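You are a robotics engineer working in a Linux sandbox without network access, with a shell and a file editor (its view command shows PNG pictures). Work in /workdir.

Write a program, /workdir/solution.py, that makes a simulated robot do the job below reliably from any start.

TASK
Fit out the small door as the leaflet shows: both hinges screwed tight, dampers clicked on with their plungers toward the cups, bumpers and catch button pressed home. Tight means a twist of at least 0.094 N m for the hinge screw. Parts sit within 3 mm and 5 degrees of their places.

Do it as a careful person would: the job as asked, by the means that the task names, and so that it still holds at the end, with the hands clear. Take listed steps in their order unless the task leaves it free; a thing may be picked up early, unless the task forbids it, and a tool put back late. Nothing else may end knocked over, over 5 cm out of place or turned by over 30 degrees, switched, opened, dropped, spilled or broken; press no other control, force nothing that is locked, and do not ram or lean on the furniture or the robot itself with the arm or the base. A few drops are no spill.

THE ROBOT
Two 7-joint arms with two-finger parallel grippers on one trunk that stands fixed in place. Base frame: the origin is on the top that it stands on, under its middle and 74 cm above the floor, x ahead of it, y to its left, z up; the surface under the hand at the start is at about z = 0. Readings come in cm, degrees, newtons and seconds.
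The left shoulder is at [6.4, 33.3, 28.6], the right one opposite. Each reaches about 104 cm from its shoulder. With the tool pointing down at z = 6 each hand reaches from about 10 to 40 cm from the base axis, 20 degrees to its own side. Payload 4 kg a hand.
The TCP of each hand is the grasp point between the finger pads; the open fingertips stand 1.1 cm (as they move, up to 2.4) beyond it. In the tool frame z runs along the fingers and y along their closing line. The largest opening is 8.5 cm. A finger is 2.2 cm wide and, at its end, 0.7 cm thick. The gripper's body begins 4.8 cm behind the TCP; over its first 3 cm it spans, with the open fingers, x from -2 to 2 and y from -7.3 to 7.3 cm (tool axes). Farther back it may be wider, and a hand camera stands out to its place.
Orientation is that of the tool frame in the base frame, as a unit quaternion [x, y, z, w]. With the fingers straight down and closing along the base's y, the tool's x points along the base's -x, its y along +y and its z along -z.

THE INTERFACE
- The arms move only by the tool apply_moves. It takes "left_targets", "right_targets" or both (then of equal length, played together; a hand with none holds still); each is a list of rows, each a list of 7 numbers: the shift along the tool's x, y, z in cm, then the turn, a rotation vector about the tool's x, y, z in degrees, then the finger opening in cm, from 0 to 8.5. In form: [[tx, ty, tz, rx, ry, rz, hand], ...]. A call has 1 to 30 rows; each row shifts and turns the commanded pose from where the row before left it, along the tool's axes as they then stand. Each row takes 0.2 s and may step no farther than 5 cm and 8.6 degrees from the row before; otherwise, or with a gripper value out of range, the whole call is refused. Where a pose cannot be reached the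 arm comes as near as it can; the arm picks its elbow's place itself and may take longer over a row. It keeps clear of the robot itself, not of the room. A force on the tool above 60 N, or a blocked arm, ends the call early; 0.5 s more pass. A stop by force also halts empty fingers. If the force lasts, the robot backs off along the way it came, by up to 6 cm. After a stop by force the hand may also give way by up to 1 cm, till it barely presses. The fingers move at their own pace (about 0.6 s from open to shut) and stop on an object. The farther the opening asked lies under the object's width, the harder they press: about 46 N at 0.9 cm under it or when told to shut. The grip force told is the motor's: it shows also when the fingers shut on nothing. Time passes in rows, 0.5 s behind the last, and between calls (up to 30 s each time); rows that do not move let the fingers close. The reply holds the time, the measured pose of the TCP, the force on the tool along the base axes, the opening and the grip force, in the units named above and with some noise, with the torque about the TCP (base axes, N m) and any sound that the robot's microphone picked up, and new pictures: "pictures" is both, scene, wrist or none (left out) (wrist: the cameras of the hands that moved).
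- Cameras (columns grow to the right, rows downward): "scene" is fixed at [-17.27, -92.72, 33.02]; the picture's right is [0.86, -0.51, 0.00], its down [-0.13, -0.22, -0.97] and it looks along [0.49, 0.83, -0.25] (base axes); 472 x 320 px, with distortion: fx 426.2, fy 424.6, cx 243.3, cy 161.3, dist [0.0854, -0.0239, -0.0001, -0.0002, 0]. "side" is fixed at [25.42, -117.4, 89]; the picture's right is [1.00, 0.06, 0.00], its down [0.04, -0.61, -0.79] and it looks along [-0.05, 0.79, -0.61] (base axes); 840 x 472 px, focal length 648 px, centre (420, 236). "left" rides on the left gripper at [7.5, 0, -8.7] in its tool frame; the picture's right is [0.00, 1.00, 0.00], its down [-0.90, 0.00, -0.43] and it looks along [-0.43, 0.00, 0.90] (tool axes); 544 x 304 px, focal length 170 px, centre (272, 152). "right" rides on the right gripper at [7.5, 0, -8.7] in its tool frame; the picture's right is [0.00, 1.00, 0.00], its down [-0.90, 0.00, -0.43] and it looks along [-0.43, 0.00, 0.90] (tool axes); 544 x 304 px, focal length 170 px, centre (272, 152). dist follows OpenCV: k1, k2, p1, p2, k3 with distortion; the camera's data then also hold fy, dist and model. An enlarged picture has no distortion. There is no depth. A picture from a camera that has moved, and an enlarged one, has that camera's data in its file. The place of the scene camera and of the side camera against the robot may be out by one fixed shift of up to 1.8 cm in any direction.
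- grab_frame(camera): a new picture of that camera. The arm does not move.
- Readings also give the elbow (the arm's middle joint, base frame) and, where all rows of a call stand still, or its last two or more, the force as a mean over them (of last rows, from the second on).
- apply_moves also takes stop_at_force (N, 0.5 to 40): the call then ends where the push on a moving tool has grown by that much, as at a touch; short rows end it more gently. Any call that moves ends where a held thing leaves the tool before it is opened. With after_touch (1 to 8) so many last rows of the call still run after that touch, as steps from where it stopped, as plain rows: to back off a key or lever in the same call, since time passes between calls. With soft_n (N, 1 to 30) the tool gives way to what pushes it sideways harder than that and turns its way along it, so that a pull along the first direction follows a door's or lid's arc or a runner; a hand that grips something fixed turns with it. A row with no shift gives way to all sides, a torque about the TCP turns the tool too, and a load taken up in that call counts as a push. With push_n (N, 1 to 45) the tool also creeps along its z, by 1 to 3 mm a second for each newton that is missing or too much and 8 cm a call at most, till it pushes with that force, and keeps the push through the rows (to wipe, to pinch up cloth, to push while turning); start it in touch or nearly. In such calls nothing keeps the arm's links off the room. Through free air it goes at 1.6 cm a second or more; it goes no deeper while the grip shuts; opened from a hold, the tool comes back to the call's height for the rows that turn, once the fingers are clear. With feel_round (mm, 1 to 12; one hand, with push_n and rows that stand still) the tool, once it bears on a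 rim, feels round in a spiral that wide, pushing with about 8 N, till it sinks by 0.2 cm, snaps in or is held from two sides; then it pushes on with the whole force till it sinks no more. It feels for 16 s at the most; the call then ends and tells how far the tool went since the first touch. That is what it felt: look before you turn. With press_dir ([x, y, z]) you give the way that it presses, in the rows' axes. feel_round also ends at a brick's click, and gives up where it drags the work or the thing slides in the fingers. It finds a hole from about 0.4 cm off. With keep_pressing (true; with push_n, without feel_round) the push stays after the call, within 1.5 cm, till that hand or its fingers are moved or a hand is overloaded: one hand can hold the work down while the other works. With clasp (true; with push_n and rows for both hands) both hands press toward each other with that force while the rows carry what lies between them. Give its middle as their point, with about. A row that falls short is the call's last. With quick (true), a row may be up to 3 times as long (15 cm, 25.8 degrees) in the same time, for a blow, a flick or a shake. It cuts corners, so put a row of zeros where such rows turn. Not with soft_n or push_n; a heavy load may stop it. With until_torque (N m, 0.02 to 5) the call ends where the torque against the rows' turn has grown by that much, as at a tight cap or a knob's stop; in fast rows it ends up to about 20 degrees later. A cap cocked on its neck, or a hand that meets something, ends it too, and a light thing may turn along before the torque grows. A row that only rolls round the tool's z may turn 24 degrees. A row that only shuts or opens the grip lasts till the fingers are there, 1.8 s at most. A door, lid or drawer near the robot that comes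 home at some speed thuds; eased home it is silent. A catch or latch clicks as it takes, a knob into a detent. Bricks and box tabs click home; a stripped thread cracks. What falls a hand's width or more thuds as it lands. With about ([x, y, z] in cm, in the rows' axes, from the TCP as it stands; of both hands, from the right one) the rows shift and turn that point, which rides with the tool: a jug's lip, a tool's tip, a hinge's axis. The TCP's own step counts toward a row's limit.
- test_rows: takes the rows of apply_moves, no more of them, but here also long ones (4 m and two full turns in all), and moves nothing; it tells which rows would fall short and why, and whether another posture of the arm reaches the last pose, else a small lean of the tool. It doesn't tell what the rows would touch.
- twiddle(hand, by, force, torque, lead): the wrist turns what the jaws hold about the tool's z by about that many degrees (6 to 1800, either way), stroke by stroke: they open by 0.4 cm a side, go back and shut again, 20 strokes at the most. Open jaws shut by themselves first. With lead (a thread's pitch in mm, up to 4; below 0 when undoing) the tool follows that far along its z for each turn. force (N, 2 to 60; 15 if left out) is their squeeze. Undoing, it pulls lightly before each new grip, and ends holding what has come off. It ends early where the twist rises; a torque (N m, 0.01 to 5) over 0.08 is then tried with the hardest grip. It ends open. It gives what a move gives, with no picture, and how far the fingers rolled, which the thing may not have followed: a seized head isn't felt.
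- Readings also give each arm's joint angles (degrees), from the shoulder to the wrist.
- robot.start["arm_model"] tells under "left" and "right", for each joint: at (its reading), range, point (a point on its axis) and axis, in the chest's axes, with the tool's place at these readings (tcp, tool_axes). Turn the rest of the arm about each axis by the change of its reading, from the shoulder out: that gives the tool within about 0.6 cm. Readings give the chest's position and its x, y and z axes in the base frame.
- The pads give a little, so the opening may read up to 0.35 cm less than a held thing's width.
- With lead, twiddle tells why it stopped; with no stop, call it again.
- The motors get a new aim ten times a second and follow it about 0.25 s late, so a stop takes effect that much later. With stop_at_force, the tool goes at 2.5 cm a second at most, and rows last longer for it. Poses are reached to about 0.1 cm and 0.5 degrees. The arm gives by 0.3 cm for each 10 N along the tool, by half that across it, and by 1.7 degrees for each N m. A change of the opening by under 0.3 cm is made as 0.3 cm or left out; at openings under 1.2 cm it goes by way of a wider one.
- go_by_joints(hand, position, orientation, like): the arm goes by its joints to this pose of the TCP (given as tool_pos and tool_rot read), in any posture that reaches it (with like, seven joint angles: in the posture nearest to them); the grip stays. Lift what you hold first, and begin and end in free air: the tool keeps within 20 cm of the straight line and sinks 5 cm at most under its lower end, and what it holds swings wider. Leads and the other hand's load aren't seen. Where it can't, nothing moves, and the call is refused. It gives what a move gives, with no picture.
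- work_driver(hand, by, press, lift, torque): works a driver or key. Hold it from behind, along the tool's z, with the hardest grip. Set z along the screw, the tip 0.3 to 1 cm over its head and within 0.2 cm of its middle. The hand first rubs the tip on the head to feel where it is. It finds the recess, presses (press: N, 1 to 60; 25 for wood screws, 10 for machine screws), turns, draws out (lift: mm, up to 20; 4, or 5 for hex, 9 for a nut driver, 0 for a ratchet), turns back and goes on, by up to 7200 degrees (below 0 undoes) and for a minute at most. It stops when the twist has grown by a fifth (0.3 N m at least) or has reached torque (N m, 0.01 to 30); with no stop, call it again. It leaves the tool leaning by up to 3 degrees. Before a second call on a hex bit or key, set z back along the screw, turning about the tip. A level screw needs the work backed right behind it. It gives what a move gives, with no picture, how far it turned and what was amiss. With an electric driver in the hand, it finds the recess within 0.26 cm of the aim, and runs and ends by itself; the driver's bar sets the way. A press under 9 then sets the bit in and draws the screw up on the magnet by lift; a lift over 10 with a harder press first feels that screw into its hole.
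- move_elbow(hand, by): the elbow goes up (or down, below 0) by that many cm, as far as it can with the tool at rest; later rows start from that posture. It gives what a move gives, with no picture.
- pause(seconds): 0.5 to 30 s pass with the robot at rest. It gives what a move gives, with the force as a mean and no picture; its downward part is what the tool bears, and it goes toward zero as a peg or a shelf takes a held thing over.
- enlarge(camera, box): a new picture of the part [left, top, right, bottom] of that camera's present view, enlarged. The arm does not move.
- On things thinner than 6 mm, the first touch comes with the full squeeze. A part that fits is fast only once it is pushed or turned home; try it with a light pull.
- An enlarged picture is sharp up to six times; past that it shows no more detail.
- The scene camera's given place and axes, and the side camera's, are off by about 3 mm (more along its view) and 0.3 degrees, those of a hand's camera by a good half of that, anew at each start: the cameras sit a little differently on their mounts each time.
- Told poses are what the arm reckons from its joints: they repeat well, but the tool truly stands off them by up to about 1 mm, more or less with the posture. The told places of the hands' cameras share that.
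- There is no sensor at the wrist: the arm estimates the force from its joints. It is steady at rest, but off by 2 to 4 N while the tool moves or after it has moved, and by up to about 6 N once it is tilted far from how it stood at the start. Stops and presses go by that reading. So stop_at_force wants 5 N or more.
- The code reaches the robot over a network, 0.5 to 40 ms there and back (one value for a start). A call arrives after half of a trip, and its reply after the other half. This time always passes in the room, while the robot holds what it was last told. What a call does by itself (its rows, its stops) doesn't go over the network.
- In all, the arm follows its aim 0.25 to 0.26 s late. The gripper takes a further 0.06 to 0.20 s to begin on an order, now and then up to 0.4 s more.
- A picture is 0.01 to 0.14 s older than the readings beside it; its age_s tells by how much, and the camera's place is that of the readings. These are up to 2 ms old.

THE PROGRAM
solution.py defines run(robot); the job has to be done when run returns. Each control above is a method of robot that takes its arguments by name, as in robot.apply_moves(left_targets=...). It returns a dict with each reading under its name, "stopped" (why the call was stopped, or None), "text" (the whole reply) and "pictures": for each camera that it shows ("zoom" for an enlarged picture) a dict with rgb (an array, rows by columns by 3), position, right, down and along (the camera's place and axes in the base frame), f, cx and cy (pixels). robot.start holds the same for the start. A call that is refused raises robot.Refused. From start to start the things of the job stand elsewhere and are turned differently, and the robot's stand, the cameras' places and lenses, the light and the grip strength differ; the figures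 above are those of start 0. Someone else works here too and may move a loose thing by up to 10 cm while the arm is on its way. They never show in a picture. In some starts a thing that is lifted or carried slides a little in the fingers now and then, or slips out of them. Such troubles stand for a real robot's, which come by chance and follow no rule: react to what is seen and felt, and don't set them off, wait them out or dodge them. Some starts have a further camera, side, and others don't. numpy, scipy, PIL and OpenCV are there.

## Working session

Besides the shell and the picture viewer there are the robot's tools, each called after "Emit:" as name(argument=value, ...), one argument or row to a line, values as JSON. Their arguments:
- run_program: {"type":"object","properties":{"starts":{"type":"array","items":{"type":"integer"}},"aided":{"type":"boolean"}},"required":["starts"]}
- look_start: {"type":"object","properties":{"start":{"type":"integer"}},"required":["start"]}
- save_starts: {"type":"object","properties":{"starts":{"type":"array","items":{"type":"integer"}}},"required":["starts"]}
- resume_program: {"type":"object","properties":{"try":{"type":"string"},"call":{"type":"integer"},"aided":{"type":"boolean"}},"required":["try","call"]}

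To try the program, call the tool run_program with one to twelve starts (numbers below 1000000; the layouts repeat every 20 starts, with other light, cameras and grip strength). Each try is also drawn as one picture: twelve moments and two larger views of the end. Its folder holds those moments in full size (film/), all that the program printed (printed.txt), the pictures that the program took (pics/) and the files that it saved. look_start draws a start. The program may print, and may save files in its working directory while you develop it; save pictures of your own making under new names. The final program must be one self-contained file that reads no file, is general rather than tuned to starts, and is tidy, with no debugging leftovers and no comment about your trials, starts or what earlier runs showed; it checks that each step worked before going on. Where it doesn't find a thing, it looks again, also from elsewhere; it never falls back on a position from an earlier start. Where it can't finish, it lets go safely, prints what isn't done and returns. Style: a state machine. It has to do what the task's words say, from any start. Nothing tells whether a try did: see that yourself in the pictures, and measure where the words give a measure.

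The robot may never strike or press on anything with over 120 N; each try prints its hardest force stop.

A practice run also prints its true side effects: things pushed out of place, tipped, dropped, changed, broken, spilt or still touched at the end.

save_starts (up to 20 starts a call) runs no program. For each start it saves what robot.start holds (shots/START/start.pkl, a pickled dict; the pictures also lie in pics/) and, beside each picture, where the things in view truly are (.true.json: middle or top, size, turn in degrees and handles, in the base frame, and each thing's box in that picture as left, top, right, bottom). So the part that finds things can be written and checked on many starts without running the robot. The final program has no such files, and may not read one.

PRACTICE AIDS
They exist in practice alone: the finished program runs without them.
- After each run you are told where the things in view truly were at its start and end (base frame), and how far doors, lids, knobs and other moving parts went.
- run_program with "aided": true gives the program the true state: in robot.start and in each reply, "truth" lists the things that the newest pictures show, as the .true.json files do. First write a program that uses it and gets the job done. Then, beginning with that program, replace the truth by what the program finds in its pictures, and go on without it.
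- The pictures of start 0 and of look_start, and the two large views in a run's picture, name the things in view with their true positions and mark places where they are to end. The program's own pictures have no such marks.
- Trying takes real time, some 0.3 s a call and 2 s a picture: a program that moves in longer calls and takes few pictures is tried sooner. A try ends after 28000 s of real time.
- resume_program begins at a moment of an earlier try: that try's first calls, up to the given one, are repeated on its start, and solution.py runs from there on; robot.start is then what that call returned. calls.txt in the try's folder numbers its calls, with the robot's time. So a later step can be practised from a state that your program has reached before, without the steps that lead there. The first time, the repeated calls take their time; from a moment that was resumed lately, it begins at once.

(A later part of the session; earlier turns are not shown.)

```bash
cd /workdir; cat src/l_fit.py src/l_screw.py src/l_sweep.py; cat tools/lq tools/sm tools/lg tools/e18.py tools/off.py; ls runs | tail -14
```

```text
# ----------------------------------------------------------------------------- fitting things to the door

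class Place:
    """Where a thing goes: a seat on the door or on the hinge of another place, the marks there
    that the camera aims by, and the step from the seat to a face that the thing can be tapped on."""

    def __init__(self, name, number, hinge, seat, marks, tap, peg=None):
        self.name, self.label, self.hinge, self.seat, self.tap, self.peg = name, f"{name} {number}", hinge, seat, tap, peg
        self.key, self.base = f"fitted {self.label}", hinge.key if hinge else "door"
        self.marks, self.yaws = np.atleast_2d(marks), range(0, 360, 20 if peg else 360)

    def above(self, height):
        """The place for a tool that works so high above the seat, and may be turned any way."""
        twin = copy(self)
        twin.seat, twin.yaws = self.seat.raised(height), range(0, 360, 20)
        return twin


def leaflet_places():
    """The places in the leaflet's order. A small part's seat is where its tip is level with the door's face."""
    def in_door(peg, number, hole):
        return Place(peg.name, number, None, Pose(hole + peg.tip * UP), hole, (0.0, -1.9, 0.0), peg)

    hinges = [Place("hinge", k + 1, None, Pose(HINGE_SEATS[k] + FLANGE * UP, rot_z(-90.0)),
                    SCREW_HOLES[2 * k:2 * k + 2], (0.0, 5.0, 1.13)) for k in range(2)]
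    screws = [Place("screw", 2 * k + j + 1, hinges[k], Pose(hole + (SCREW.tip - FLANGE) * UP),
                    [hole, hole, -hole, CUP], (-3.5, 0.0, 0.0), SCREW) for k in range(2) for j, hole in enumerate(FLANGE_HOLES)]
    dampers = [Place("damper", k + 1, hinges[k], Pose((4.9, 0.0, 2.87), rot_z(180.0)),
                     [*FLANGE_HOLES, (7.2, 0.0, ARM_TOP)], (0.0, 0.96, 0.64)) for k in range(2)]
    bumpers = [in_door(BUMPER, k + 1, hole) for k, hole in enumerate(BUMPER_HOLES)]
    return hinges + screws + dampers + bumpers + [in_door(BUTTON, 1, BUTTON_HOLE)]


PRESSES = (15.0, 25.0, 35.0, 45.0)
ASKEW = 9.0               # the most that a loose hinge may be turned in its cup
PEG_DEPTH = 0.9           # how far a bumper or button goes into its hole
CLICK = 0.15              # how far above its home a push fit begins to hold


def round_about(pose):
    """A tool pose, and where else to try when a thing does not go in there; first along the closing line."""
    across = heading(pose.rot[:, 1])
    return [pose] + [pose.shifted(reach * level(across + way + 30.0 * (number % 2)))
                     for number, reach in enumerate((0.1, 0.17, 0.2)) for way in (0, 180, 60, 240, 120, 300)]


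def side_to_side(pose):
    """A tool pose, and others to either side of it along the closing line."""
    return [pose.shifted(reach * level(heading(pose.rot[:, 1]))) for reach in (0.0, 0.12, -0.12, 0.24, -0.24, 0.36, -0.36,
                                                                               0.06, -0.06, 0.18, -0.18)]


class Fitter(Handler):
    """Fits what a hand holds to its place."""

    def __init__(self, robot):
        super().__init__(robot)
        self.fast = set()       # the labels of the places where the thing is screwed tight or snapped home

    def seats(self, place):
        base = self.things[place.base].pose if place.base in self.things else self.seats(place.hinge)[0]
        return [(base @ place.seat).nudged(turned=(0.0, 0.0, yaw)) for yaw in place.yaws]

    def in_the_way(self, place):
        """The loose things that lie too near a place to be left there."""
        solid = place.peg.solid if place.peg else DAMPER if place.hinge else HINGE
        filled = boxes_of([Body(solid, self.seats(place)[0])])
        return [thing for thing in self.room.loose if gaps(boxes_of([thing]), filled, 3.0).min() < 2.3]

    def bring(self, hand, place, grasp, step):
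        """Takes the hand to a step off a place, in the axes of its base. Gives the function that tells the tool's pose at the seat."""
        base = self.things[place.base]
        for _, pose in self.seatings(self.use(hand), grasp, self.seats(place), DOOR_TOP)[:8]:
            if hand.travel(pose.shifted(base.pose.rot @ step)):
                hand.check_load()
                seat = base.pose.inverse() @ pose @ grasp.tool.inverse()
                return lambda: base.pose @ seat @ grasp.tool
        raise Stuck(f"the {hand.name} hand can't get to the place of {place.label}")

    def tap(self, hand, place, seated):
        """Feels for the face beside a place. Gives a tool pose at which the load's lowest point is at height 0."""
        pose = seated().shifted(self.things[place.base].pose.rot @ place.tap)
        face = (pose @ hand.load.pose).at(hand.held.whole.corners)[:, 2].min()
        hand.go(pose.raised(1.8))
        hand.line(pose.raised(0.7), 0.3, stop_at_force=8.0)
        if hand.feel(pose, 0.8) is None:
            raise Failed(f"the {hand.held.name} does not stand out of the fingers")
        touch = hand.touch.raised(-face)
        hand.move(hand.goal.raised(1.5))
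        return touch

    def locate(self, place, view):
        """Corrects where the door is by a close view of a place on it; tells whether the view shows that place."""
        base, door = self.things[place.base], self.things["door"].pose
        if base.solid is HINGE:
            pose, score = fit_seated_hinge(view, base.pose, [body for body in self.room.fittings if body is not base])
            unmoved = np.linalg.norm(pose.pos - base.pose.pos) < 0.35 and abs(wrap(pose.yaw - base.pose.yaw)) < 3.0
            square = score > (0.7 if unmoved else 1.0) * CLEAR and abs(wrap(pose.yaw - self.seats(place.hinge)[0].yaw)) < ASKEW
            if square:
                self.place_door(door.shifted((pose.at(CUP) - self.seats(place.hinge)[0].at(CUP)) * (1.0, 1.0, 0.0)))
                base.pose = pose
            return square
        marks = door.at(place.marks)
        holes = np.vstack([find_holes(view, DOOR_TOP, marks.mean(0), 4.5, cap) for cap in (255.0, 130.0, 85.0, 55.0)])
        ours, theirs = pair_up(marks, holes, 1.0)
        if len(ours) == len(marks):
            change = fit_flat(marks, holes[theirs])
            turned = abs(change.yaw) > 0.8
            self.place_door(change @ door if turned else door.shifted(holes[theirs].mean(0) - marks.mean(0)))
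        return len(ours) == len(marks)

    def sight(self, hand, place, seated, heights):
        """Looks at a place past the load, and finds the door anew if the place is not there."""
        for attempt in range(3):
            marks = self.things[place.base].pose.at(place.marks)
            around = np.vstack([ring(*mark, 0.8 + 0.4 * attempt, 8)[0] for mark in marks])
            hand.peek(seated(), around, np.array(heights) + 1.5 * attempt)
            shown = [around, hand.goal.at(hand.load.pose.at(hand.held.whole.middles))]
            view = hand.look(np.vstack(shown), 1.1, 40.0)
            hand.check_load()
            if self.locate(place, view):
                return view
            if attempt == 1:
                self.find_door_again(hand)
        screws = self.room.named("fitted screw")
        if place.hinge and all(np.linalg.norm(screw.pose.pos - marks.mean(0)) > 8.0 for screw in screws):
            raise self.missed(place.hinge, "has moved in its cup")
        raise Failed(f"the place of {place.label} is not to be seen")

    def show(self, hand):
        """A view of the load against the door's plain face."""
        door, tip = self.things["door"].pose, hand.load.pose.at(hand.held.whole.middles[0])
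        spots = [door.at((x, y, 0.0)) for x, y in product((0.0, -6.0, 6.0), (1.0, 4.0))]
        spots.sort(key=lambda spot: any(np.linalg.norm(spot - other.pose.pos) < 5.0 for other in self.room.loose))
        for spot, rot in product(spots, (aim(lean_and_yaw(hand.goal.rot)[1]), hand.goal.rot)):
            pose = Pose(spot - rot @ (tip + 12.0 * unit(tip - CAMERA.pos)), rot)
            if hand.kin.reaches([pose])[0] and hand.spare([pose], None, hand.load)[0] > 0.5 and hand.travel(pose):
                break
        view = hand.look(hand.goal.at(hand.load.pose.at(hand.held.whole.corners)), 1.4)
        hand.check_load()
        return view

    def take_aim(self, hand, place):
        """Brings the load above its place, finds how it sits in the hand, and gives the tool's pose at the seat."""
        seated = self.bring(hand, place, hand.grasp, place.tap + 2.5 * UP)
        for _ in range(3):
            self.sight(hand, place, seated, (2.5, 4.0, 6.0) if place.name == "hinge" else (1.3, 2.2, 3.5))
            touch = self.tap(hand, place, seated)
            tool, score = fit_held(hand.held.whole, hand.grasp, self.show(hand), hand.held.play, touch)
            if score < (FAINT if place.peg else CLEAR):
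                raise Failed(f"the {hand.held.name} does not sit in the hand as it should")
            turned = np.linalg.norm(to_vector(tool.rot.T @ hand.grasp.tool.rot))
            hand.grasp.tool = tool
            if turned < 6.0:
                break
        step = (2.6 if place.name == "hinge" else 1.8) * UP
        if not any(hand.travel(seated().shifted(step), loose) for loose in (False, True)):
            seated = self.bring(hand, place, hand.grasp, step)
        return seated()

    def sink(self, hand, probes, above, beyond, proud, firm=0.26):
        """Lowers the load from above one pose after another, until it snaps home
        or stops less than so proud of the pose. Gives the pose at which it did."""
        hand.snapped = False
        for probe in probes:
            hand.move(probe.raised(above))
            short = hand.feel(probe, beyond, firm=firm, step=min(0.15, firm / 2))
            hand.check_load()
            if short is None or short < proud or hand.snapped:
                return probe
            hand.move(hand.goal.raised(max(probe.pos[2] + above - hand.goal.pos[2], 0.2)))
        raise Failed(f"the {hand.held.name} does not go in")

    def note(self, place, solid, height=0.0):
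        """Takes note of a thing at its place."""
        body = self.things[place.key] = Body(solid, self.seats(place)[0].raised(height))
        return body

    def missed(self, place, how):
        """Takes note that a thing is not at its place after all, and gives the trouble to raise."""
        body = self.things.pop(place.key)
        return Lost(Loose(place.name, body.solid, body.pose, DOOR_TOP), body.pose.at(body.solid.middles[0]), how)

    def fit_hinge(self, hand, place):
        self.sink(hand, round_about(self.take_aim(hand, place)), 1.6, 0.3, 0.6, 0.45)
        self.let_go(hand)
        hinge = self.note(place, HINGE)
        view = hand.look(hinge.pose.at(HINGE.corners), 0.5, 35.0)
        pose, score = fit_seated_hinge(view, hinge.pose, [])
        if score < CLEAR or np.linalg.norm(pose.pos - hinge.pose.pos) > 0.4 or abs(wrap(pose.yaw - hinge.pose.yaw)) > ASKEW / 2:
            raise self.missed(place, "does not sit in its cup")
        hinge.pose = pose

    def fit_screw(self, hand, place):
        """Sets a screw through the flange, and starts it in the hole below so that its thread holds it against a tug.
        The loose hinge turns in its cup as the stem draws it square, and to either side of that."""
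        self.sink(hand, round_about(self.take_aim(hand, place)), 0.75, 0.45, 0.13, 0.21)
        square, entry, tool = self.seats(place.hinge)[0], hand.goal @ hand.load.pose, hand.grasp.tool
        hole, floor = (square @ place.seat).pos, hand.goal.pos[2]
        way = unit(np.cross(UP, hole - square.at(CUP)))
        for aside in (hole - self.seats(place)[0].pos) @ way + np.array([0.0, 0.13, -0.13, 0.26, -0.26, 0.0]):
            probe = entry.shifted(aside * way)
            hand.line(probe @ tool)
            hand.play([probe.nudged(-0.15 * UP, -angle * UP) @ tool for angle in (0.0, 8.0, 16.0)])
            held = hand.pose.pos[2] < floor + 0.12 and hand.tug()
            hand.line(hand.goal.raised(floor - hand.goal.pos[2]))
            hand.check_load()
            if held:
                self.let_go(hand)
                return self.note(place, SCREW.solid)
        hand.line(entry @ tool)
        hand.line(hand.goal.raised(1.0), 0.15)
        raise Failed("the screw does not take hold")

    def fit_damper(self, hand, place):
        """Sets a damper astride its hinge's arm."""
        self.sink(hand, side_to_side(self.take_aim(hand, place)), 1.1, 0.0, 0.33)
        self.let_go(hand)
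        self.note(place, DAMPER, CLICK)

    def fit_peg(self, hand, place):
        """Sets a bumper or button in its hole."""
        self.sink(hand, round_about(self.take_aim(hand, place).raised(-0.6)), 1.05, 0.0, 0.3)
        self.let_go(hand)
        body = self.note(place, place.peg.solid, CLICK - PEG_DEPTH)
        if fit_standing(place.peg, body.pose, hand.look(body.pose.pos, 2.2))[1] < FAINT:
            raise self.missed(place, "does not stand in its hole")

    def dropped_in(self, place):
        """Looks whether a small part that was lost stands in the hole of a place, and takes note of it if so."""
        height = 0.0 if place.hinge else CLICK - PEG_DEPTH
        view = self.closer(self.seats(place)[0].pos, 21.0, 5.0, 25.0)
        if view and place.hinge:
            self.locate(place, view)
        there = view and fit_standing(place.peg, self.seats(place)[0].raised(height), view)[1] > 2.0 * FAINT
        return there and self.note(place, place.peg.solid, height)

    def press_home(self, place):
        """Presses a damper, bumper or button home with the shut fingertips. One that does not snap counts as loose again."""
        top = place.above((place.peg.top - PEG_DEPTH if place.peg else 0.0) + 0.6)
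        ways = [(cost + 0.2 * pitch, hand, tips) for pitch in (0.0, 15.0, 30.0) for hand in self.hands
                for tips in [Grasp(aim(0.0, pitch), np.zeros(3), PAD * np.sign(pitch), 0.0, 0.0, 0.0)]
                for cost, _ in self.seatings(hand, tips, self.seats(top), DOOR_TOP) or [(99.0, None)]]
        _, hand, tips = min(ways, key=lambda way: way[0])
        hand.grip(0.0)
        home = self.bring(hand, top, tips, 1.5 * UP)().raised(-0.6)
        hand.move(home.raised(1.0))
        hand.snapped = False
        if hand.feel(home, 0.3) is None:
            hand.move(home.raised(2.5))
            raise self.missed(place, "is not at its place")
        hand.press(PRESSES)
        hand.move(hand.goal.raised(2.5))
        if not hand.snapped:
            pose = self.things.pop(place.key).pose
            self.room.loose.append(Part(place.peg, pose, 0.0, DOOR_TOP) if place.peg else Damper(pose, self.room))
            raise Failed(f"{place.label} does not snap home")


# ----------------------------------------------------------------------------- driving the screws

RECESS = 0.35             # how deep the bit sits in a screw's head
THREAD = 1.05             # how far a screw goes in from where it stands


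class Screwer(Fitter):
    """Works the electric screwdriver, with the right hand."""

    def __init__(self, robot):
        super().__init__(robot)
        self.begun = set()

    def take_driver(self):
        if "driver" not in self.things:
            self.find_drivers()
        driver = self.things["driver"]
        grasps = [grasp for _, hand, grasp in self.rated(driver, driver.grasps()) if hand is self.right]
        if not grasps:
            raise Lost(driver, driver.pose.pos, "can't be grasped where it seems to be")
        self.pick(self.right, driver, grasps[0])

    def tap_driver(self, place, seated):
        """Corrects how far the screwdriver hangs out of the hand, and tells how far it has slid down."""
        hand = self.right
        touch = self.tap(hand, place, seated)
        slid = (touch @ hand.load.pose).at((0.0, 0.0, -DRIVER_LENGTH))[2]
        hand.grasp.tool = hand.grasp.tool.raised(slid)
        return slid

    def gauge_driver(self):
        """Corrects how the screwdriver leans in the hand by where its tip is seen."""
        hand, hold = self.right, self.right.load.pose
        pivot, guess = hold.at(hand.grasp.point), hold.at((0.0, 0.0, -DRIVER_LENGTH))
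        tip = find_bit(hand.look(hand.goal.at(guess - (0.8, 0.0, 0.0)), 2.6), guess)
        if tip is None:
            raise Failed("the screwdriver's tip is not to be seen")
        rot = from_vector(swing(guess - pivot, tip - pivot))
        hand.grasp.tool = Pose(pivot + rot @ (hold.pos - pivot), rot @ hold.rot).inverse()

    def check_driver(self, place):
        """Finds how the screwdriver sits in the hand, beside a place. Gives the function that tells the tool's pose there."""
        hand = self.right
        seated = self.bring(hand, place, hand.grasp, place.tap + 4.0 * UP)
        self.tap_driver(place, seated)
        hand.move(hand.goal.raised(1.2), 1.2)
        self.gauge_driver()
        return seated

    def drive(self, place):
        """Drives a screw that stands in its hole until the twist rises with its head down on the flange."""
        hand, screw = self.right, self.things[place.key]
        over = place.above(SCREW.top + DRIVER_LENGTH)
        over.tap = (-5.5, 0.0, -SCREW.length)
        seated = self.check_driver(over)
        view = self.sight(hand, over, seated, (1.5, 3.0))
        seat = self.seats(place)[0]
        depths = (0.0, 0.35, 0.7, THREAD) if place in self.begun else (0.0,)
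        heads = [fit_standing(SCREW, seat.raised(-depth), view) for depth in depths]
        head, score = max(heads, key=lambda head: head[1] - np.linalg.norm((head[0].pos - seat.pos)[:2]))
        pose = seated().shifted((head.pos - seat.pos) * (1.0, 1.0, 0.0) * (score > FAINT))
        hand.go(pose.raised(1.6))
        felt = hand.feel(pose, RECESS + 0.3 + depths[-1] if score <= FAINT or place in self.begun else -0.6, step=0.2)
        if felt is not None:
            pose = pose.raised(felt + 0.15)
        hand.move(pose.raised(0.6))
        if felt is None and (score <= FAINT or place in self.begun):
            raise self.missed(place, "is not to be felt in its hole")
        self.begun.add(place)
        reply = hand.take(self.robot.work_driver(hand=hand.name, by=3600, press=15, lift=4, torque=0.3))
        sunk = seated().pos[2] - hand.pose.pos[2] - RECESS
        hand.play([hand.goal @ Pose(np.zeros(3), rot_z(-1.0 * k)) for k in (1, 2, 3)])
        hand.line(hand.goal.backed(1.2), 0.3)
        hand.line(hand.goal.raised(2.0), 1.0)
        if sunk < THREAD - 0.3:
            sunk += self.tap_driver(over, seated)
        if "twist has grown" not in str(reply["stopped"]) or sunk < THREAD - 0.3:
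            raise Failed(f"{place.label} is not tight")
        screw.pose = seat.raised(-THREAD)

    def return_driver(self):
        hand = self.right
        stand = hand.held.pose
        pose = stand @ hand.grasp.tool
        self.use(hand).go(pose.raised(9.0))
        self.sink(hand, round_about(pose.raised(5.5)), 1.6, 0.0, 0.3)
        hand.line(pose.raised(0.5), 0.6, stop_at_force=12.0)
        hand.feel(pose, 0.5)
        self.let_go(hand)
        self.things["driver"] = Driver(stand)


# ----------------------------------------------------------------------------- raking a part out of a corner

DOOR_MIDDLE = Place("screwdriver", 1, None, Pose((0.0, 2.0, 0.0)), np.zeros(3), np.zeros(3)).above(DRIVER_LENGTH)
LANES = np.linspace(-1.05, 1.05, 15)


def with_tip_at(tips, rot, hold):
    """The tool poses of one orientation that put the tip of the screwdriver, as it is held, at some points."""
    return [Pose(tip - rot @ hold.at((0.0, 0.0, -DRIVER_LENGTH)), rot) for tip in tips]


class Raker(Screwer):
    """Rakes a small part that the fingers can't get at into the open, with the screwdriver's bit."""

    def comb(self, part, shift, axis):
        """The points for the tip that sweep a part along a shift in short strokes side by side, so that it can't
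        slip past. There are none where the bit, along an axis, finds no room behind the part."""
        points, way = part.pose.at(part.solid.points), unit(shift)
        start = np.r_[points.mean(0)[:2], part.ground + 0.3] + (((points - points.mean(0)) @ way).min() - 0.7) * way
        others, tips = boxes_of(self.room.bodies([part, *self.room.up_to(part.ground)])), []
        for done in np.arange(0.0, np.linalg.norm(shift), 0.5):
            backs = start + done * way + np.outer(LANES, np.cross(UP, way))
            fronts = backs + np.outer(0.7 + 0.4 * np.abs(LANES), way)
            free = np.all([gaps(limbs(ends, ends + 5.0 * axis, 0.25), others, 1.0) > 0.15 for ends in (backs, fronts)], axis=0)
            if not free[np.abs(LANES) < 0.5].any():
                return []
            for k in dict.fromkeys(np.argmin(np.abs(LANES - lane) + 9.0 * ~free) for lane in (-1.05, 1.05, 0.3, -0.3)):
                tips += [backs[k], fronts[k], fronts[k], backs[k]]
        return tips

    def rakes(self, part):
        """Yields the ways (points for the tip, tool orientation) to rake a part into the open, the best shift first."""
        hand, load = self.right, Body(DRIVER_BODY, next(Driver(Pose(np.zeros(3))).grasps()).tool.inverse())
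        leans = [np.zeros(3)] + [angle * level(toward) for angle in (10.0, 20.0, 30.0) for toward in range(0, 360, 45)]
        for shift in self.escapes(part, (4.0, 6.5, 9.0, 12.0)):
            options = []
            for lean in leans:
                tips = self.comb(part, shift, from_vector(lean) @ UP)
                for yaw in range(0, 360, 30) if tips else ():
                    path = with_tip_at(tips[::12] + tips[-1:], from_vector(lean) @ aim(yaw), load.pose)
                    path += [path[0].backed(6.0), path[-1].backed(6.0)]
                    if hand.kin.reaches(path).all() and (spare := hand.spare(path, 4.2, load, [part], True).min()) > 0.2:
                        cost = 0.03 * (np.linalg.norm(lean) + 2.0 * abs(lean @ path[0].rot[:, 1])) + hand.strain(path).max()
                        options.append((cost - spare + self.doubt(hand, path[0]), path, tips))
            for _, path, tips in sorted(options, key=lambda option: option[0])[:5]:
                if hand.allowed(path):
                    yield tips, path[0].rot

    def rake(self, tips, rot):
        hand = self.right
        self.check_driver(DOOR_MIDDLE)
        path = with_tip_at(tips, rot, hand.load.pose)
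        self.in_vain = [entry for entry in self.in_vain if entry[1].pos[2] > 12.0] + [(hand, path[0])]
        hand.go(path[0].backed(6.0))
        if hand.line(path[0], 0.5, stop_at_force=9.0):
            hand.play(path, stop_at_force=9.0)
        hand.move(hand.goal.backed(6.0), 1.0)
        self.check_driver(DOOR_MIDDLE)
#!/bin/sh
# compact log
W=${W:-170} /workdir/tools/lg "$@" | sed 's/ | (.*//; s/^\[\([0-9]*\) [0-9]*s\]/\1/; s/ (v[0-9]* v[0-9]*)//; s/((v[0-9]* v[0-9]*) /(/; s/t0\.0//g' | awk '$2=="feel" {printf "f%s ", $NF; next} /identify_.*None/ {printf "none%s,%s ", $5,$6; next} /STATE FIND|lifted gap|heard|push [0-9]|= sink/ {next} /= tug/ {printf "tug%s ", $NF; next} {print}'
#!/bin/sh
# summary of a batch
for d in /workdir/runs/$1_*; do f=$d/log.txt
echo "$(basename $d) calls $(tail -1 $f | cut -d' ' -f1 | tr -d '[') snaps $(grep -c 'heard: .*snap' $f) tight $(grep -c 'stopped work_driver the twist has grown' $f) z $(grep -A2 'stopped work_driver the twist' $f | grep -o 'driver \[[^]]*\]' | tr -d ']' | awk '{printf "%s ", $NF}') troubles $(grep TROUBLE $f | cut -d' ' -f1 | tr -d '[' | tr '\n' ' ')"
done
#!/bin/sh
# lg RUN FROM TO : log lines between two call numbers
awk -v a=${2:-0} -v b=${3:-99999} '{n=substr($1,2)+0; if (n>=a && n<=b) print}' /workdir/runs/$1/log.txt | grep -v " way \|REFUSED\|find_hinges\|find_dampers" | sed 's/ (\. \. [^()]*)//; s/  */ /g; s/ cpu [0-9]*//' | cut -c1-${W:-170}
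def run(robot):
    STOP[0] = lambda job, state: TROUBLES[0] >= 25
    Job(Counted(robot)).run()
# offline: all sources + checkpoints + saved views
import glob, os, sys
os.makedirs('/tmp/offwork',exist_ok=True); os.chdir('/tmp/offwork')
exec(open('/tmp/h1.py').read().replace("exec(open('/workdir/tools/lv.py').read())", open('/workdir/tools/lv.py').read().replace('[a-h]_*.py','[a-z]_*.py')))
exec(open('/workdir/tools/dbg.py').read())
def log(*a):
    if VERBOSE[0]: print(*a)
VERBOSE=[False]
def R(run): return run if run.startswith('/') else glob.glob('/workdir/runs/'+run)[0]
def ck(run, call):
    fs=sorted(glob.glob(R(run)+'/ck_*.pkl')); f=[f for f in fs if int(f[-8:-4])<=call][-1]
    return restore(None, f)
def W(run, n):
    v=V(R(run), f'v{n:04d}'); v.name=f'v{n:04d}'; return v
fit_held=_fh
055_start2004
056_start2004
057_start3000
057_start3001
057_start3002
057_start3003
057_start3004
057_start3006
057_start3007
057_start3008
057_start3011
057_start3012
057_start3013
057_start3019
```

```bash
cd /workdir; tools/lq 057_start3007 1020 1125 | cut -c1-190
```

```text
fNone 1025 stopped work_driver the twist has grown
1028 STATE DRIVE screw 3
f-0.02 1042 = tap_driver (screw 3 .) -> -0.02
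1045 = find_bit (v1045 [ 0.2 0.11 19.73]) -> [ 0.22 0.13 19.73]
1050 = fit_seated_hinge (v1050 [28.96 -6.53 2.15]y175.7 ) -> ([28.6 -6.44 2.15]y175.5 0.30)
1050 = fit_standing (. [28.79 -4.05 3.35]y175.5 v1050) -> ([29.26 -4.29 3.35]y175.5 0.15)
fNone 1059 stopped work_driver the bit has found no recess
1059 driver [29.06 -3.93 22.37] F [ 0.1 -0.1 -4. ] gap 4.2 ['stops so far: 1, the hardest at 60 N', 'turned: 0.0', 'stopped: the bit has found no recess']
f-0.01 1074 = tap_driver (screw 3 .) -> -0.01
1074 TROUBLE screw 3 is not tight
1074 STATE DRIVE screw 3
f0.02 1087 = tap_driver (screw 3 .) -> 0.02
1090 = find_bit (v1090 [ 0.22 0.13 19.74]) -> [ 0.2 0.07 19.74]
1096 = fit_seated_hinge (v1096 [28.6 -6.44 2.15]y175.5 ) -> ([28.61 -6.48 2.15]y174.9 0.34)
1096 = fit_standing (. [28.82 -4.09 3.35]y174.9 v1096) -> ([28.74 -4.07 3.35]y175.0 0.04)
1096 = fit_standing (. [28.82 -4.09 3. ]y174.9 v1096) -> ([28.75 -4.09 3. ]y175.0 0.05)
1096 = fit_standing (. [28.82 -4.09 2.65]y174.9 v1096) -> ([28.74 -4.09 2.65]y175.0 0.06)
1096 = fit_standing (. [28.82 -4.09 2.3 ]y174.9 v1096) -> ([28.74 -4.11 2.3 ]y174.9 0.07)
fNone 1116 TROUBLE the screw is not to be felt in its hole
1116 STATE RETURN_DRIVER screw 3
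```

```bash
cd /workdir; grep TROUBLE runs/057_start3002/log.txt | cut -c1-200; for r in 3000 3003 3006 3008 3011 3012 3013 3019; do echo $r; grep TROUBLE runs/057_start$r/log.txt | cut -c1-160; done
```

```text
[315 381s] TROUBLE the screw slipped out of the fingers
[400 507s] TROUBLE the screw slipped out of the fingers
[628 791s] TROUBLE the screw does not stand out of the fingers
[1080 1325s] TROUBLE the screw did not come between the fingers
[1520 1847s] TROUBLE not found: screw
[1846 2202s] TROUBLE the screw did not come between the fingers
[2029 2415s] TROUBLE the screw is not to be felt in its hole
[2082 2489s] TROUBLE the screw is not where it was
[2118 2529s] TROUBLE the screw did not come between the fingers
[2145 2578s] TROUBLE the screw did not come between the fingers
[2169 2607s] TROUBLE the screw did not come between the fingers
[2646 3170s] TROUBLE the screw slipped out of the fingers
[3082 3668s] TROUBLE the screwdriver does not go in
[3252 3812s] TROUBLE the damper slipped out of the fingers
[3363 3938s] TROUBLE the damper slipped out of the fingers
[3460 4070s] TROUBLE the fingers can't get down to the damper
[3473 4090s] TROUBLE the fingers can't get down to the damper
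[3484 4104s] TROUBLE the fingers can't get down to the damper
[3499 4119s] TROUBLE the damper did not come between the fingers
[3524 4150s] TROUBLE the hands find no place to meet
[3527 4160s] TROUBLE the hands find no place to meet
[3596 4260s] TROUBLE the damper slipped out of the fingers
[3799 4524s] TROUBLE the bumper is not where it was
[3933 4666s] TROUBLE the catch button slipped out of the fingers
[4048 4783s] TROUBLE the catch button slipped out of the fingers
3000
[729 815s] TROUBLE the screw does not take hold
[966 1054s] TROUBLE the screw does not take hold
3003
[248 329s] TROUBLE the place of hinge 1 is not to be seen
[248 329s] TROUBLE the left hand can't get to the place of hinge 1
[307 390s] TROUBLE the hinge slipped out of the fingers
[422 489s] TROUBLE the hinge slipped out of the fingers
[776 854s] TROUBLE the screw slipped out of the fingers
[1496 1655s] TROUBLE the right hand met something
3006
[368 520s] TROUBLE the screw slipped out of the fingers
[531 727s] TROUBLE the screw slipped out of the fingers
[718 917s] TROUBLE the screw did not come between the fingers
3008
[453 571s] TROUBLE the screw does not take hold
[522 647s] TROUBLE there is no room to put the screw down
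[524 681s] TROUBLE the screw slipped out of the fingers
3011
[512 624s] TROUBLE the screw is not where it was
[739 881s] TROUBLE the screw did not come between the fingers
3012
[408 484s] TROUBLE there is no room to put the screw down
[536 659s] TROUBLE the screw is not where it was
[692 831s] TROUBLE the left arm finds no way
[1447 1722s] TROUBLE the bumper slipped out of the fingers
3013
[583 649s] TROUBLE the screw slipped out of the fingers
[611 681s] TROUBLE the screw did not come between the fingers
3019
[502 613s] TROUBLE the screw did not come between the fingers
[742 867s] TROUBLE the screw did not come between the fingers
```

```bash
cd /workdir; tools/lq 057_start3007 880 1030 | cut -c1-190; echo; tools/lq 057_start3007 1116 1420 | cut -c1-170
```

```text
890 = fit_offered (screw80@[35.49 1.81 2.38]y-28.6t80.0 [32.97 4.04 11. ]y55.3t35.0 .) -> ([32.93 4.05 10.97]y56.9t32.9 0.31)
fNone 899 grip right 0.88 [ 2.2 -1.6 0.5]
903 STATE FIT screw 4
911 = fit_seated_hinge (v0911 [29.04 -6.53 2.15]y175.2 ) -> ([28.74 -6.37 2.15]y175.7 0.38)
f0.20 925 = held (v0925) shift [ 0.02 -0.01 0.2 ] turn [1.35 0.45 0.04] score 0.71
f-0.03 942 tugged True from [28.49 -8.82 5.28] e [-16.92 -8.87 4. ] F [-3.8 -1.1 3.1] -> lag 22 dF 6.8
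945 STATE TAKE_DRIVER screw 1
945 > pick (right screwdriver@[ 41.4 -23.2 22.6]y169.3 Fw4.2c0.0) lean [ 0. -0. 0.] yaw -101 spare [2.]
950 = refit (screwdriver@[ 41.4 -23.2 22.6]y169.3 v0950 .) -> 0.89
fNone 959 grip right 4.2 [ 1.3 -1.7 1.4]
960 STATE DRIVE screw 1
f0.01 974 = tap_driver (screw 1 .) -> 0.01
977 = find_bit (v0977 [ 0.04 0.05 19.74]) -> [ 0.24 0.17 19.74]
982 = fit_seated_hinge (v0982 [29.56 10.59 2.15]y175.0 ) -> ([29.74 10.55 2.15]y176.0 0.36)
982 = fit_standing (. [29.91 12.94 3.35]y176.0 v0982) -> ([29.92 12.91 3.35]y175.9 0.23)
fNone 991 stopped work_driver the twist has grown
994 STATE DRIVE screw 2
f0.01 1007 = tap_driver (screw 2 .) -> 0.01
1010 = find_bit (v1010 [ 0.24 0.17 19.75]) -> [ 0.2 0.11 19.75]
1015 = fit_seated_hinge (v1015 [29.74 10.55 2.15]y176.0 ) -> ([29.78 10.46 2.15]y175.9 0.31)
1015 = fit_standing (. [29.61 8.06 3.35]y175.9 v1015) -> ([29.6 8.08 3.35]y175.9 0.25)
fNone 1025 stopped work_driver the twist has grown
1028 STATE DRIVE screw 3

1116 TROUBLE the screw is not to be felt in its hole
1116 STATE RETURN_DRIVER screw 3
fNone 1133 stopped apply_moves stopped in row 3 (right hand): the force on the tool changed by as much as was asked; the commanded pose now lies on the row's line, as f
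f-0.02 1174 STATE SEEK screw 3
1179 = fit_seated_hinge (v1179 [28.61 -6.48 2.15]y174.9 ) -> ([28.7 -6.4 2.15]y174.5 0.41)
1179 = fit_standing (. [28.93 -4.01 3.35]y174.5 v1179) -> ([28.91 -4.2 3.35]y174.5 0.05)
1179 = dropped_in (screw 3) -> False
1187 = identify_small ([28.81 -4.08 1.9 ] . (screw)) -> screw80@[27.26 -2.57 2.38]y1.0t80.0
1187 STATE CLEAR_AWAY screw 3
1187 > pick (right screw80@[27.26 -2.57 2.38]y1.0t80.0 Mw1.8c2.6) lean [ 0. 0. -0.] yaw -75 spare [0.48]
1194 = refit (screw80@[27.26 -2.57 2.38]y1.0t80.0 v1194 .) -> 0.71
f-0.06 1205 grip right 1.89 [ 0.5 -1. 0.5]
1206 STATE SET_DOWN screw 3
f-0.00 1219 STATE SEEK screw 3
1229 = identify_small ([35.96 1.85 1.9 ] . (screw)) -> screw80@[35.37 0.97 2.38]y21.8t80.0
1229 STATE PICK screw 3
1229 > pick (left screw80@[35.37 0.97 2.38]y21.8t80.0 Pw0.5c-0.1) lean [-0. -0. 0.] yaw 22 spare [2.]
1238 = refit (screw80@[35.37 0.97 2.38]y21.8t80.0 v1238 .) -> 0.78
f-0.01 1249 grip left 0.4 [ 0. -1.3 0.4]
1250 STATE PASS_OVER screw 3
1260 = fit_offered (screw80@[35.34 0.89 2.38]y21.2t80.0 [33. 4.06 10.98]y55.5t35.1 .) -> ([32.95 4.04 10.95]y56.4t33.0 0.31)
fNone 1269 grip right 0.88 [ 2.9 -0.6 0.2]
1273 STATE FIT screw 3
1279 = fit_seated_hinge (v1279 [28.7 -6.4 2.15]y174.5 ) -> ([28.59 -6.43 2.15]y175.5 0.34)
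f0.16 1293 = held (v1293) shift [-0.02 -0.01 0.16] turn [ 1.83 -1.36 0.01] score 0.35
f-0.09 1311 tugged True from [28.69 -3.97 5.25] e [ 3.88 0.64 12. ] F [ 1. -0.8 2.6] -> lag 22 dF 5.4
1314 STATE TAKE_DRIVER screw 3
1314 > pick (right screwdriver@[ 42.02 -22.89 22.6 ]y169.0 Fw4.2c0.0) lean [ 0. -0. 0.] yaw -101 spare [2.]
1319 = refit (screwdriver@[ 42.02 -22.89 22.6 ]y169.0 v1319 .) -> 0.98
fNone 1328 grip right 4.2 [-0.3 -0.8 0.2]
1329 STATE DRIVE screw 3
f0.01 1343 = tap_driver (screw 3 .) -> 0.01
1346 = find_bit (v1346 [-0.01 0.06 19.72]) -> [ 0.23 0.16 19.72]
1351 = fit_seated_hinge (v1351 [28.59 -6.43 2.15]y175.5 ) -> ([28.57 -6.4 2.15]y175.7 0.32)
1351 = fit_standing (. [28.75 -4.01 3.35]y175.7 v1351) -> ([28.75 -4.01 3.35]y175.7 0.23)
1351 = fit_standing (. [28.75 -4.01 3. ]y175.7 v1351) -> ([28.79 -4.05 3. ]y175.7 0.20)
1351 = fit_standing (. [28.75 -4.01 2.65]y175.7 v1351) -> ([28.82 -4.1 2.65]y175.7 0.18)
1351 = fit_standing (. [28.75 -4.01 2.3 ]y175.7 v1351) -> ([28.85 -4.16 2.3 ]y175.8 0.13)
f-0.20 1367 stopped work_driver the twist has grown
1370 STATE DRIVE screw 4
f0.02 1383 = tap_driver (screw 4 .) -> 0.02
1386 = find_bit (v1386 [ 0.23 0.16 19.74]) -> [ 0.25 0.14 19.74]
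1391 = fit_seated_hinge (v1391 [28.57 -6.4 2.15]y175.7 ) -> ([28.55 -6.42 2.15]y175.7 0.37)
1391 = fit_standing (. [28.37 -8.82 3.35]y175.7 v1391) -> ([28.41 -8.84 3.35]y175.7 0.18)
fNone 1400 stopped work_driver the twist has grown
1403 STATE RETURN_DRIVER damper 1
fNone 
```

```bash
cd /workdir; cat /tmp/b4.py; python3 /tmp/b4.py 057_start3007:1050,1096; grep -n "def fit_standing" -A32 src/h_pegs.py; grep -n "def fit_seated_hinge" -A28 src/*.py | cut -d- -f3-
```

```text
exec(open('/workdir/tools/off.py').read())
ims=[]
for a in sys.argv[1:]:
    run,ns=a.split(':')
    for n in ns.split(','):
        v=W(run,int(n)); ims.append(cv2.resize(np.clip(v.rgb,0,255).astype(np.uint8),None,fx=380/v.rgb.shape[0],fy=380/v.rgb.shape[0]))
cv2.imwrite('/workdir/view/a.png',np.hstack(ims)[...,::-1])
145:def fit_standing(peg, pose, view):
146-    """Where a view shows a part standing upright near a pose, and how well."""
147-    sights = [Sight(view)]
148-    pose, _ = fit(peg.cap, slide(pose), (0.3, 0.3, 0.1), sights)
149-    return pose, clarity(peg.cap, pose, sights)
src/g_find.py:116:def fit_seated_hinge(view, seat, known):
    """The seat of a hinge in the door, and how clearly it shows. Until it
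    is screwed down, it may turn in its cup and its arm sags a little."""
    def settle(guess, spread):
        def place(x):
            return slide(guess)(x) @ Pose(CUP, rot_y(1.5 + x[3])) @ Pose(-CUP)

        pose, _ = fit(HINGE, place, spread, sights)
        return Pose(np.r_[pose.pos[:2], seat.pos[2]], rot_z(pose.yaw)), clarity(HINGE, pose, sights)

    sights = [Sight(view, None, [*known, Body(DOOR, seat.raised(-FLANGE - 0.03))])]
    found = [settle(seat.nudged(turned=(0.0, 0.0, yaw)), (0.6, 0.6, 3.0, 2.0)) for yaw in range(-6, 7, 3)]
    found += [settle(pose, (0.25, 0.25, 2.0, 2.0)) for pose in [seat] + [pose for pose, _ in found]]
    return max(found, key=lambda entry: entry[1])


def fit_door(view, guess, known):
    """The door's pose from its outline, or None."""
    evidence = colourless(view, view.scale(guess.pos))
    poses = [guess.nudged(turned=(0.0, 0.0, yaw)) for yaw in range(-40, 41, 2)]
    score, pose = search(view, evidence, DOOR, poses, 32.0, 0.3, 1.5, known)[0]
    return fit(DOOR, slide(pose), (0.5, 0.5, 2.5), [Sight(view, evidence, known, 0.5)])[0] if score > 300.0 else None
```

View /workdir/view/a.png

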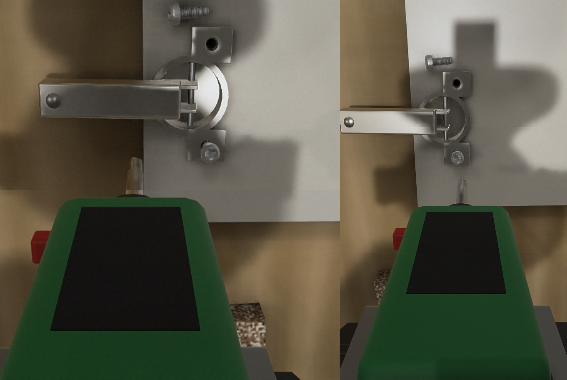

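```bash
cd /workdir; tools/lq 057_start3007 560 830 | cut -c1-170; cat src/h_pegs.py
```

```text
f-0.01 564 grip left 0.0 [-0.3 -0.4 9.1]
565 TROUBLE the screw did not come between the fingers
565 STATE SEEK screw 2
573 = identify_small ([35.12 2.1 1.9 ] . (screw)) -> screw80@[36.58 2.48 2.38]y162.2t80.0
573 STATE PICK screw 2
575 > pick (right screw80@[36.58 2.48 2.38]y162.2t80.0 Pw0.5c-0.1) lean [ 0. -0. 0.] yaw 162 spare [2.]
582 = refit (screw80@[36.58 2.48 2.38]y162.2t80.0 v0582 .) -> 0.76
f0.01 592 grip right 0.4 [-0.7 -0.9 -0.7]
593 STATE PASS_OVER screw 2
607 = fit_offered (screw80@[36.51 2.45 2.38]y162.8t80.0 [32.98 3.86 10.92]y-66.0t65.1 .) -> ([33.09 3.92 10.85]y-66.8t64.3 0.25)
fNone 616 grip left 0.88 [-2.7 4.7 2.3]
620 STATE FIT screw 2
626 = fit_seated_hinge (v0626 [29.98 10.36 2.15]y175.5 ) -> ([29.86 10.31 2.15]y175.0 0.36)
f0.15 640 = held (v0640) shift [-0.12 -0. 0.15] turn [-0.92 -0.06 -0.02] score 0.50
f-0.12 658 tugged True from [29.63 7.85 5.22] e [-11.86 2.55 12. ] F [-3.3 0.1 3. ] -> lag 23 dF 4.7
661 STATE PICK screw 3
663 > pick (left screw80@[ 16.74 -29.55 0.48]y-85.7t80.0 Mw0.9c0.5) lean [-30. -2. 0.] yaw 94 spare [0.53]
668 = refit (screw80@[ 16.74 -29.55 0.48]y-85.7t80.0 v0668 .) -> 0.85
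fNone 677 grip left 0.92 [-1.3 2.3 3.2]
678 STATE SET_DOWN screw 3
f-0.03 692 STATE SEEK screw 3
701 = identify_small ([35.6 0.81 1.9 ] . (screw)) -> screw80@[35.6 1.55 2.38]y-87.3t80.0
701 STATE PICK screw 3
701 > pick (right screw80@[35.6 1.55 2.38]y-87.3t80.0 Pw0.5c-0.1) lean [ 0. -0. 0.] yaw -87 spare [2.]
709 = refit (screw80@[35.6 1.55 2.38]y-87.3t80.0 v0709 .) -> 0.81
f0.02 720 stopped apply_moves stopped in row 1 (right hand): the force on the tool passed its limit at 60 N (the readings are from after the stop); the commanded pose is
720 HELD right [35.55 -0.28 4.36] -> [35.55 -0.28 4.36] at [35.61 -0.27 4.71] [0.36 0.33] stopped in row 1 (right hand): the force on the tool passed its limit at 
720 grip right 0.0 [ 0.2 -0.3 0.9]
721 TROUBLE the screw did not come between the fingers
721 STATE SEEK screw 3
731 = identify_small ([35.51 0.78 1.9 ] . (screw)) -> screw80@[38.03 0.56 2.38]y-146.4t80.0
731 STATE PICK screw 3
731 > pick (right screw80@[38.03 0.56 2.38]y-146.4t80.0 Pw0.5c-0.1) lean [ 0. -0. 0.] yaw -146 spare [2.]
738 = refit (screw80@[38.03 0.56 2.38]y-146.4t80.0 v0738 .) -> 0.75
f0.01 749 grip right 0.36 [ 0.7 -0.7 0.6]
750 STATE PASS_OVER screw 3
760 = fit_offered (screw80@[37.95 0.51 2.38]y-145.7t80.0 [32.93 3.99 11.07]y-66.0t65.0 .) -> ([33.04 4.06 11. ]y-67.5t63.5 0.25)
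fNone 768 grip left 0.88 [-4.2 4.6 2.4]
773 STATE FIT screw 3
780 = fit_seated_hinge (v0780 [29.03 -6.58 2.15]y177.7 ) -> ([29.04 -6.53 2.15]y175.2 0.32)
f0.08 795 = held (v0795) shift [-0.09 -0.01 0.08] turn [-1.45 -0.19 -0.01] score 0.65
f-0.08 813 tugged False from [29.23 -4.08 5.21] e [-2.95 2.64 14. ] F [-1.1 2.3 2.4] -> lag 6 dF 0.6
817 tugged True from [29.22 -4.08 5.18] e [ 7.89 -2.73 11. ] F [ 2.3 -1.5 3.8] -> lag 22 dF 6.0
820 STATE PICK screw 4
820 > pick (right screw80@[ 25.06 -37.94 0.48]y-27.4t80.0 Mw1.7c5.1) lean [-5. 12. 0.] yaw 59 spare [0.24]
828 = refit (screw80@[ 25.06 -37.94 0.48]y-27.4t80.0 v0828 .) -> 1.02


# ----------------------------------------------------------------------------- finding the loose things

def surroundings(image, scale):
    """The median of an image over a few cm."""
    shrink = max(1.0, scale / 5.0)
    small = cv2.resize(image, None, fx=1 / shrink, fy=1 / shrink, interpolation=cv2.INTER_AREA)
    return cv2.resize(ndimage.median_filter(small, 15), image.shape[::-1])


def on_smooth(view, scale, light):
    """Evidence of something black or with fine detail, on a smooth and light face."""
    detail = blur(np.abs(light - blur(light, max(1.5, 0.035 * scale))), 0.02 * scale) * view.unhidden
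    rough = cv2.erode(cv2.morphologyEx(detail, cv2.MORPH_CLOSE, disc(0.14 * scale)), disc(0.045 * scale))
    return np.maximum(ramp(rough - 1.3 * surroundings(detail, 1.6 * scale), 0.002, 0.015),
                      ramp(light - surroundings(light, scale), -0.5, -0.9))


def black(view, point):
    """Evidence of black plastic near a point."""
    scale = view.scale(point)
    light = blur(view.tones[..., 0], 0.025 * scale)
    near = view.cover([ring(*point[:2], point[2] + 1.0, 3.5, 16)[0]]) & view.unhidden
    darkest, ground = np.percentile(light[near] if near.any() else light, (8, 60))
    return np.minimum(ramp(light, ground - 0.2 * (ground - darkest), darkest + 0.45 * (ground - darkest)), ramp(blur(view.tones[..., 1], 0.05 * scale), 0.6, 0.3))


def unlike_ground(view, scale, grounds, known):
    """Evidence of a small part on the table or on one of the grounds (boards and door)."""
    light, warm, _ = cv2.split(np.where(view.unhidden[..., None], view.tones, np.median(view.tones[view.unhidden], axis=0)))
    filled = cv2.morphologyEx(warm, cv2.MORPH_CLOSE, disc(0.1 * scale))
    if scale > 25.0:
        evidence = ramp(blur(warm, 0.02 * scale) / np.clip(surroundings(warm, scale), 0.3, 0.9), 0.92, 0.6)
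    else:
        evidence = ramp(filled / np.clip(surroundings(filled, scale), 0.38, 0.7), 0.72, 0.35)
    for ground in grounds:
        top = ground.pose.at(ground.solid.corners[1::2])
        face = cv2.erode(np.uint8(view.cover([top])), disc(0.2 * scale)) > 0
        evidence[view.cover(ground.blocks, (0.35 if ground.solid is DOOR else 0.2) * scale)] = 0.0
        if face.any() and ground.solid is DOOR:
            evidence[face] = on_smooth(view, scale, light)[face]
            evidence[view.cover([ground.pose.at(ring(*cup, 2.2, 16)[0]) for cup in CUPS])] = 0.0
        elif face.any():
            evidence[face] = ramp(filled / np.median(filled[face]), 0.62, 0.3)[face]
    evidence[view.cover([block for body in known for block in body.blocks], 0.15 * scale)] = 0.0
    golden = [body for body in known if body.solid in (LEAFLET_ZONE, BUTTON.solid, BUTTON.cap)]
    brass = yellow(view, scale) * ~view.cover([block for body in golden for block in body.blocks], 0.2 * scale)
    return np.where(brass > 0.0, np.maximum(evidence, brass), evidence) * view.unhidden


def ground_at(point, grounds):
    """The height of the surface under a point."""
    for ground in grounds:
        if np.all(np.abs(ground.pose.local(point)[:2]) < ground.solid.corners[:, :2].max(0)):
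            return float(ground.pose.pos[2])
    return 0.0


def blobs(view, evidence, scale, grounds):
    """The points on the table or the grounds where something may be, each with its area."""
    count, _, stats, centres = cv2.connectedComponentsWithStats(np.uint8(blur(evidence, 0.08 * scale) > 0.3))
    found = []
    for area, centre in zip(stats[1:, cv2.CC_STAT_AREA], centres[1:]):
        for height in sorted({0.0} | {ground.pose.pos[2] for ground in grounds}, reverse=True):
            point = view.on_plane(centre, height + 0.5)
            if ground_at(point, grounds) == height:
                found.append((np.r_[point[:2], height], area / view.scale(point) ** 2))
                break
    return [(point, area) for point, area in found if 0.2 < area < 80.0]


def sight_of(view, point, room, but=None):
    """A view made ready for fitting a thing that rests at a point."""
    known = room.fittings + [thing for thing in room.loose if thing is not but]
    evidence = unlike_ground(view, view.scale(point), room.grounds, known)
    return Sight(view, evidence, known + [body for body in room.grounds if body.pose.pos[2] > point[2] + 0.1])


def identify_large(views, point, room):
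    """The hinge or damper that some close views show at a point, or None."""
    sights, scale = [sight_of(view, point, room) for view in views], views[0].scale(point)
    smooth = blur(sights[0].layers[..., 2], 0.04 * scale)
    if point[2] == DOOR_TOP:
        smooth = cv2.morphologyEx(smooth, cv2.MORPH_CLOSE, disc(0.8 * scale))
    grounds = {ground_at(near, room.grounds) for near in point + ring(0.0, 0.0, 0.0, 2.5, 8)[0]}
    for kind in (Hinge, Damper):
        readings, own = [], [kind.sight(sight, point) for sight in sights]
        for rest in [rest for ground in grounds for rest in kind.rests(ground)]:
            plan = Plan(views[0], rest.pos[2], point, kind.reach, 0.1)
            poses = all_round(np.r_[point[:2], rest.pos[2]], 6, 360, rest.rot)
            found = match(plan, plan.lay(smooth) * plan.seen, kind.shape, poses, 0.4)
            for area, pose in found[:1] + [entry for entry in found if abs(wrap(entry[1].yaw - found[0][1].yaw)) > 150][:1]:
                if area > kind.least_area:
                    thing = kind(pose, room)
                    thing.fit(own, (0.8, 0.8, 0.4 * kind.askew, 12.0, 8.0 * kind.askew, 8.0 * kind.askew))
                    readings.append((thing.fit(own, (0.3, 0.3, 0.3 * kind.askew, 4.0, 6.0 * kind.askew, 6.0 * kind.askew)), thing))
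        score, thing = max(readings, key=lambda reading: reading[0], default=(0.0, None))
        if score > kind.likeness and np.linalg.norm((thing.middle - point)[:2]) < 0.5 * kind.reach:
            return kind(thing.pose, room)
    return None


def identify_small(views, point, room, sought):
    """The small part that some close views show at a point, or None. In doubt it is of a kind that is sought."""
    sights = [sight_of(view, point, room) for view in views]
    plan = Plan(views[0], point[2] + 0.5, point, 2.4, 0.06)
    laid = plan.lay(blur(sights[0].layers[..., 2], 0.02 * views[0].scale(point)))
    laid[~plan.cover([ring(*plan.point(40, 40), 2.1, 24)[0]]) & (laid > 0.0)] = 0.0
    brass = [yellow(view, view.scale(point)) > 0.0 for view in views]
    readings = []
    for peg in PEGS:
        for tilt in peg.rests + ((0.0,) if point[2] > 0.0 else ()):
            in_board = not tilt and point[2] == BOARD_TOP
            poses = [peg.lying(point, tilt, yaw) for yaw in range(0, 360, 12 if tilt % 180 else 360)]
            solid, poses = (peg.cap, [Pose(point + peg.stands * UP)]) if in_board else (peg.solid, poses)
            found = match(plan, laid, solid, poses, 0.12)
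            for _, pose in found[:1] + [entry for entry in found if abs(wrap(entry[1].yaw - found[0][1].yaw)) > 70][:1]:
                part = Part(peg, pose, tilt, point[2])
                edges = [part.fit(sights[0], 0.3, 16.0)]
                twins = [part] + [Part(peg, part.pose, tilt, point[2]) for _ in sights[1:]]
                edges += [twin.fit(sight, 0.25, 5.0) for twin, sight in zip(twins[1:], sights[1:])]
                masks = [view.cover(twin.blocks) & view.unhidden for view, twin in zip(views, twins)]
                areas = [sight.layers[mask, 2].sum() / sight.view.scale(point) ** 2 for sight, mask in zip(sights, masks)]
                gold = max(is_brass[mask].sum() / (mask.sum() + 1.0) for is_brass, mask in zip(brass, masks))
                if (gold > 0.3) == (peg is BUTTON):
                    readings.append((np.mean(edges) + 0.25 * in_board, np.mean(areas), part))
    largest = max([0.7] + [area for _, area, _ in readings])
    scores = [edges + 0.5 * area / largest for edges, area, _ in readings]
    favours = [0.12 * (part.name in sought) for _, _, part in readings]
    best = readings[np.argmax(np.add(scores, favours))] if scores and max(scores) > 0.6 else None
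    return best[2] if best and best[1] > 0.1 else None


def fit_offered(thing, guess, views, holder):
    """The pose of a thing that the other hand holds out, and how well it fits the views."""
    def place(x):
        return guess @ Pose(x[:3], from_vector(x[3:]))

    sights = [Sight(view, None, [holder]) for view in views]
    pose, _ = fit(thing.whole, place, (0.5, 0.5, 0.5, 8.0, 8.0, 0.1 if isinstance(thing, Part) else 3.0), sights, 0.02)
    return pose, clarity(thing.whole, pose, sights)


def fit_standing(peg, pose, view):
    """Where a view shows a part standing upright near a pose, and how well."""
    sights = [Sight(view)]
    pose, _ = fit(peg.cap, slide(pose), (0.3, 0.3, 0.1), sights)
    return pose, clarity(peg.cap, pose, sights)
```

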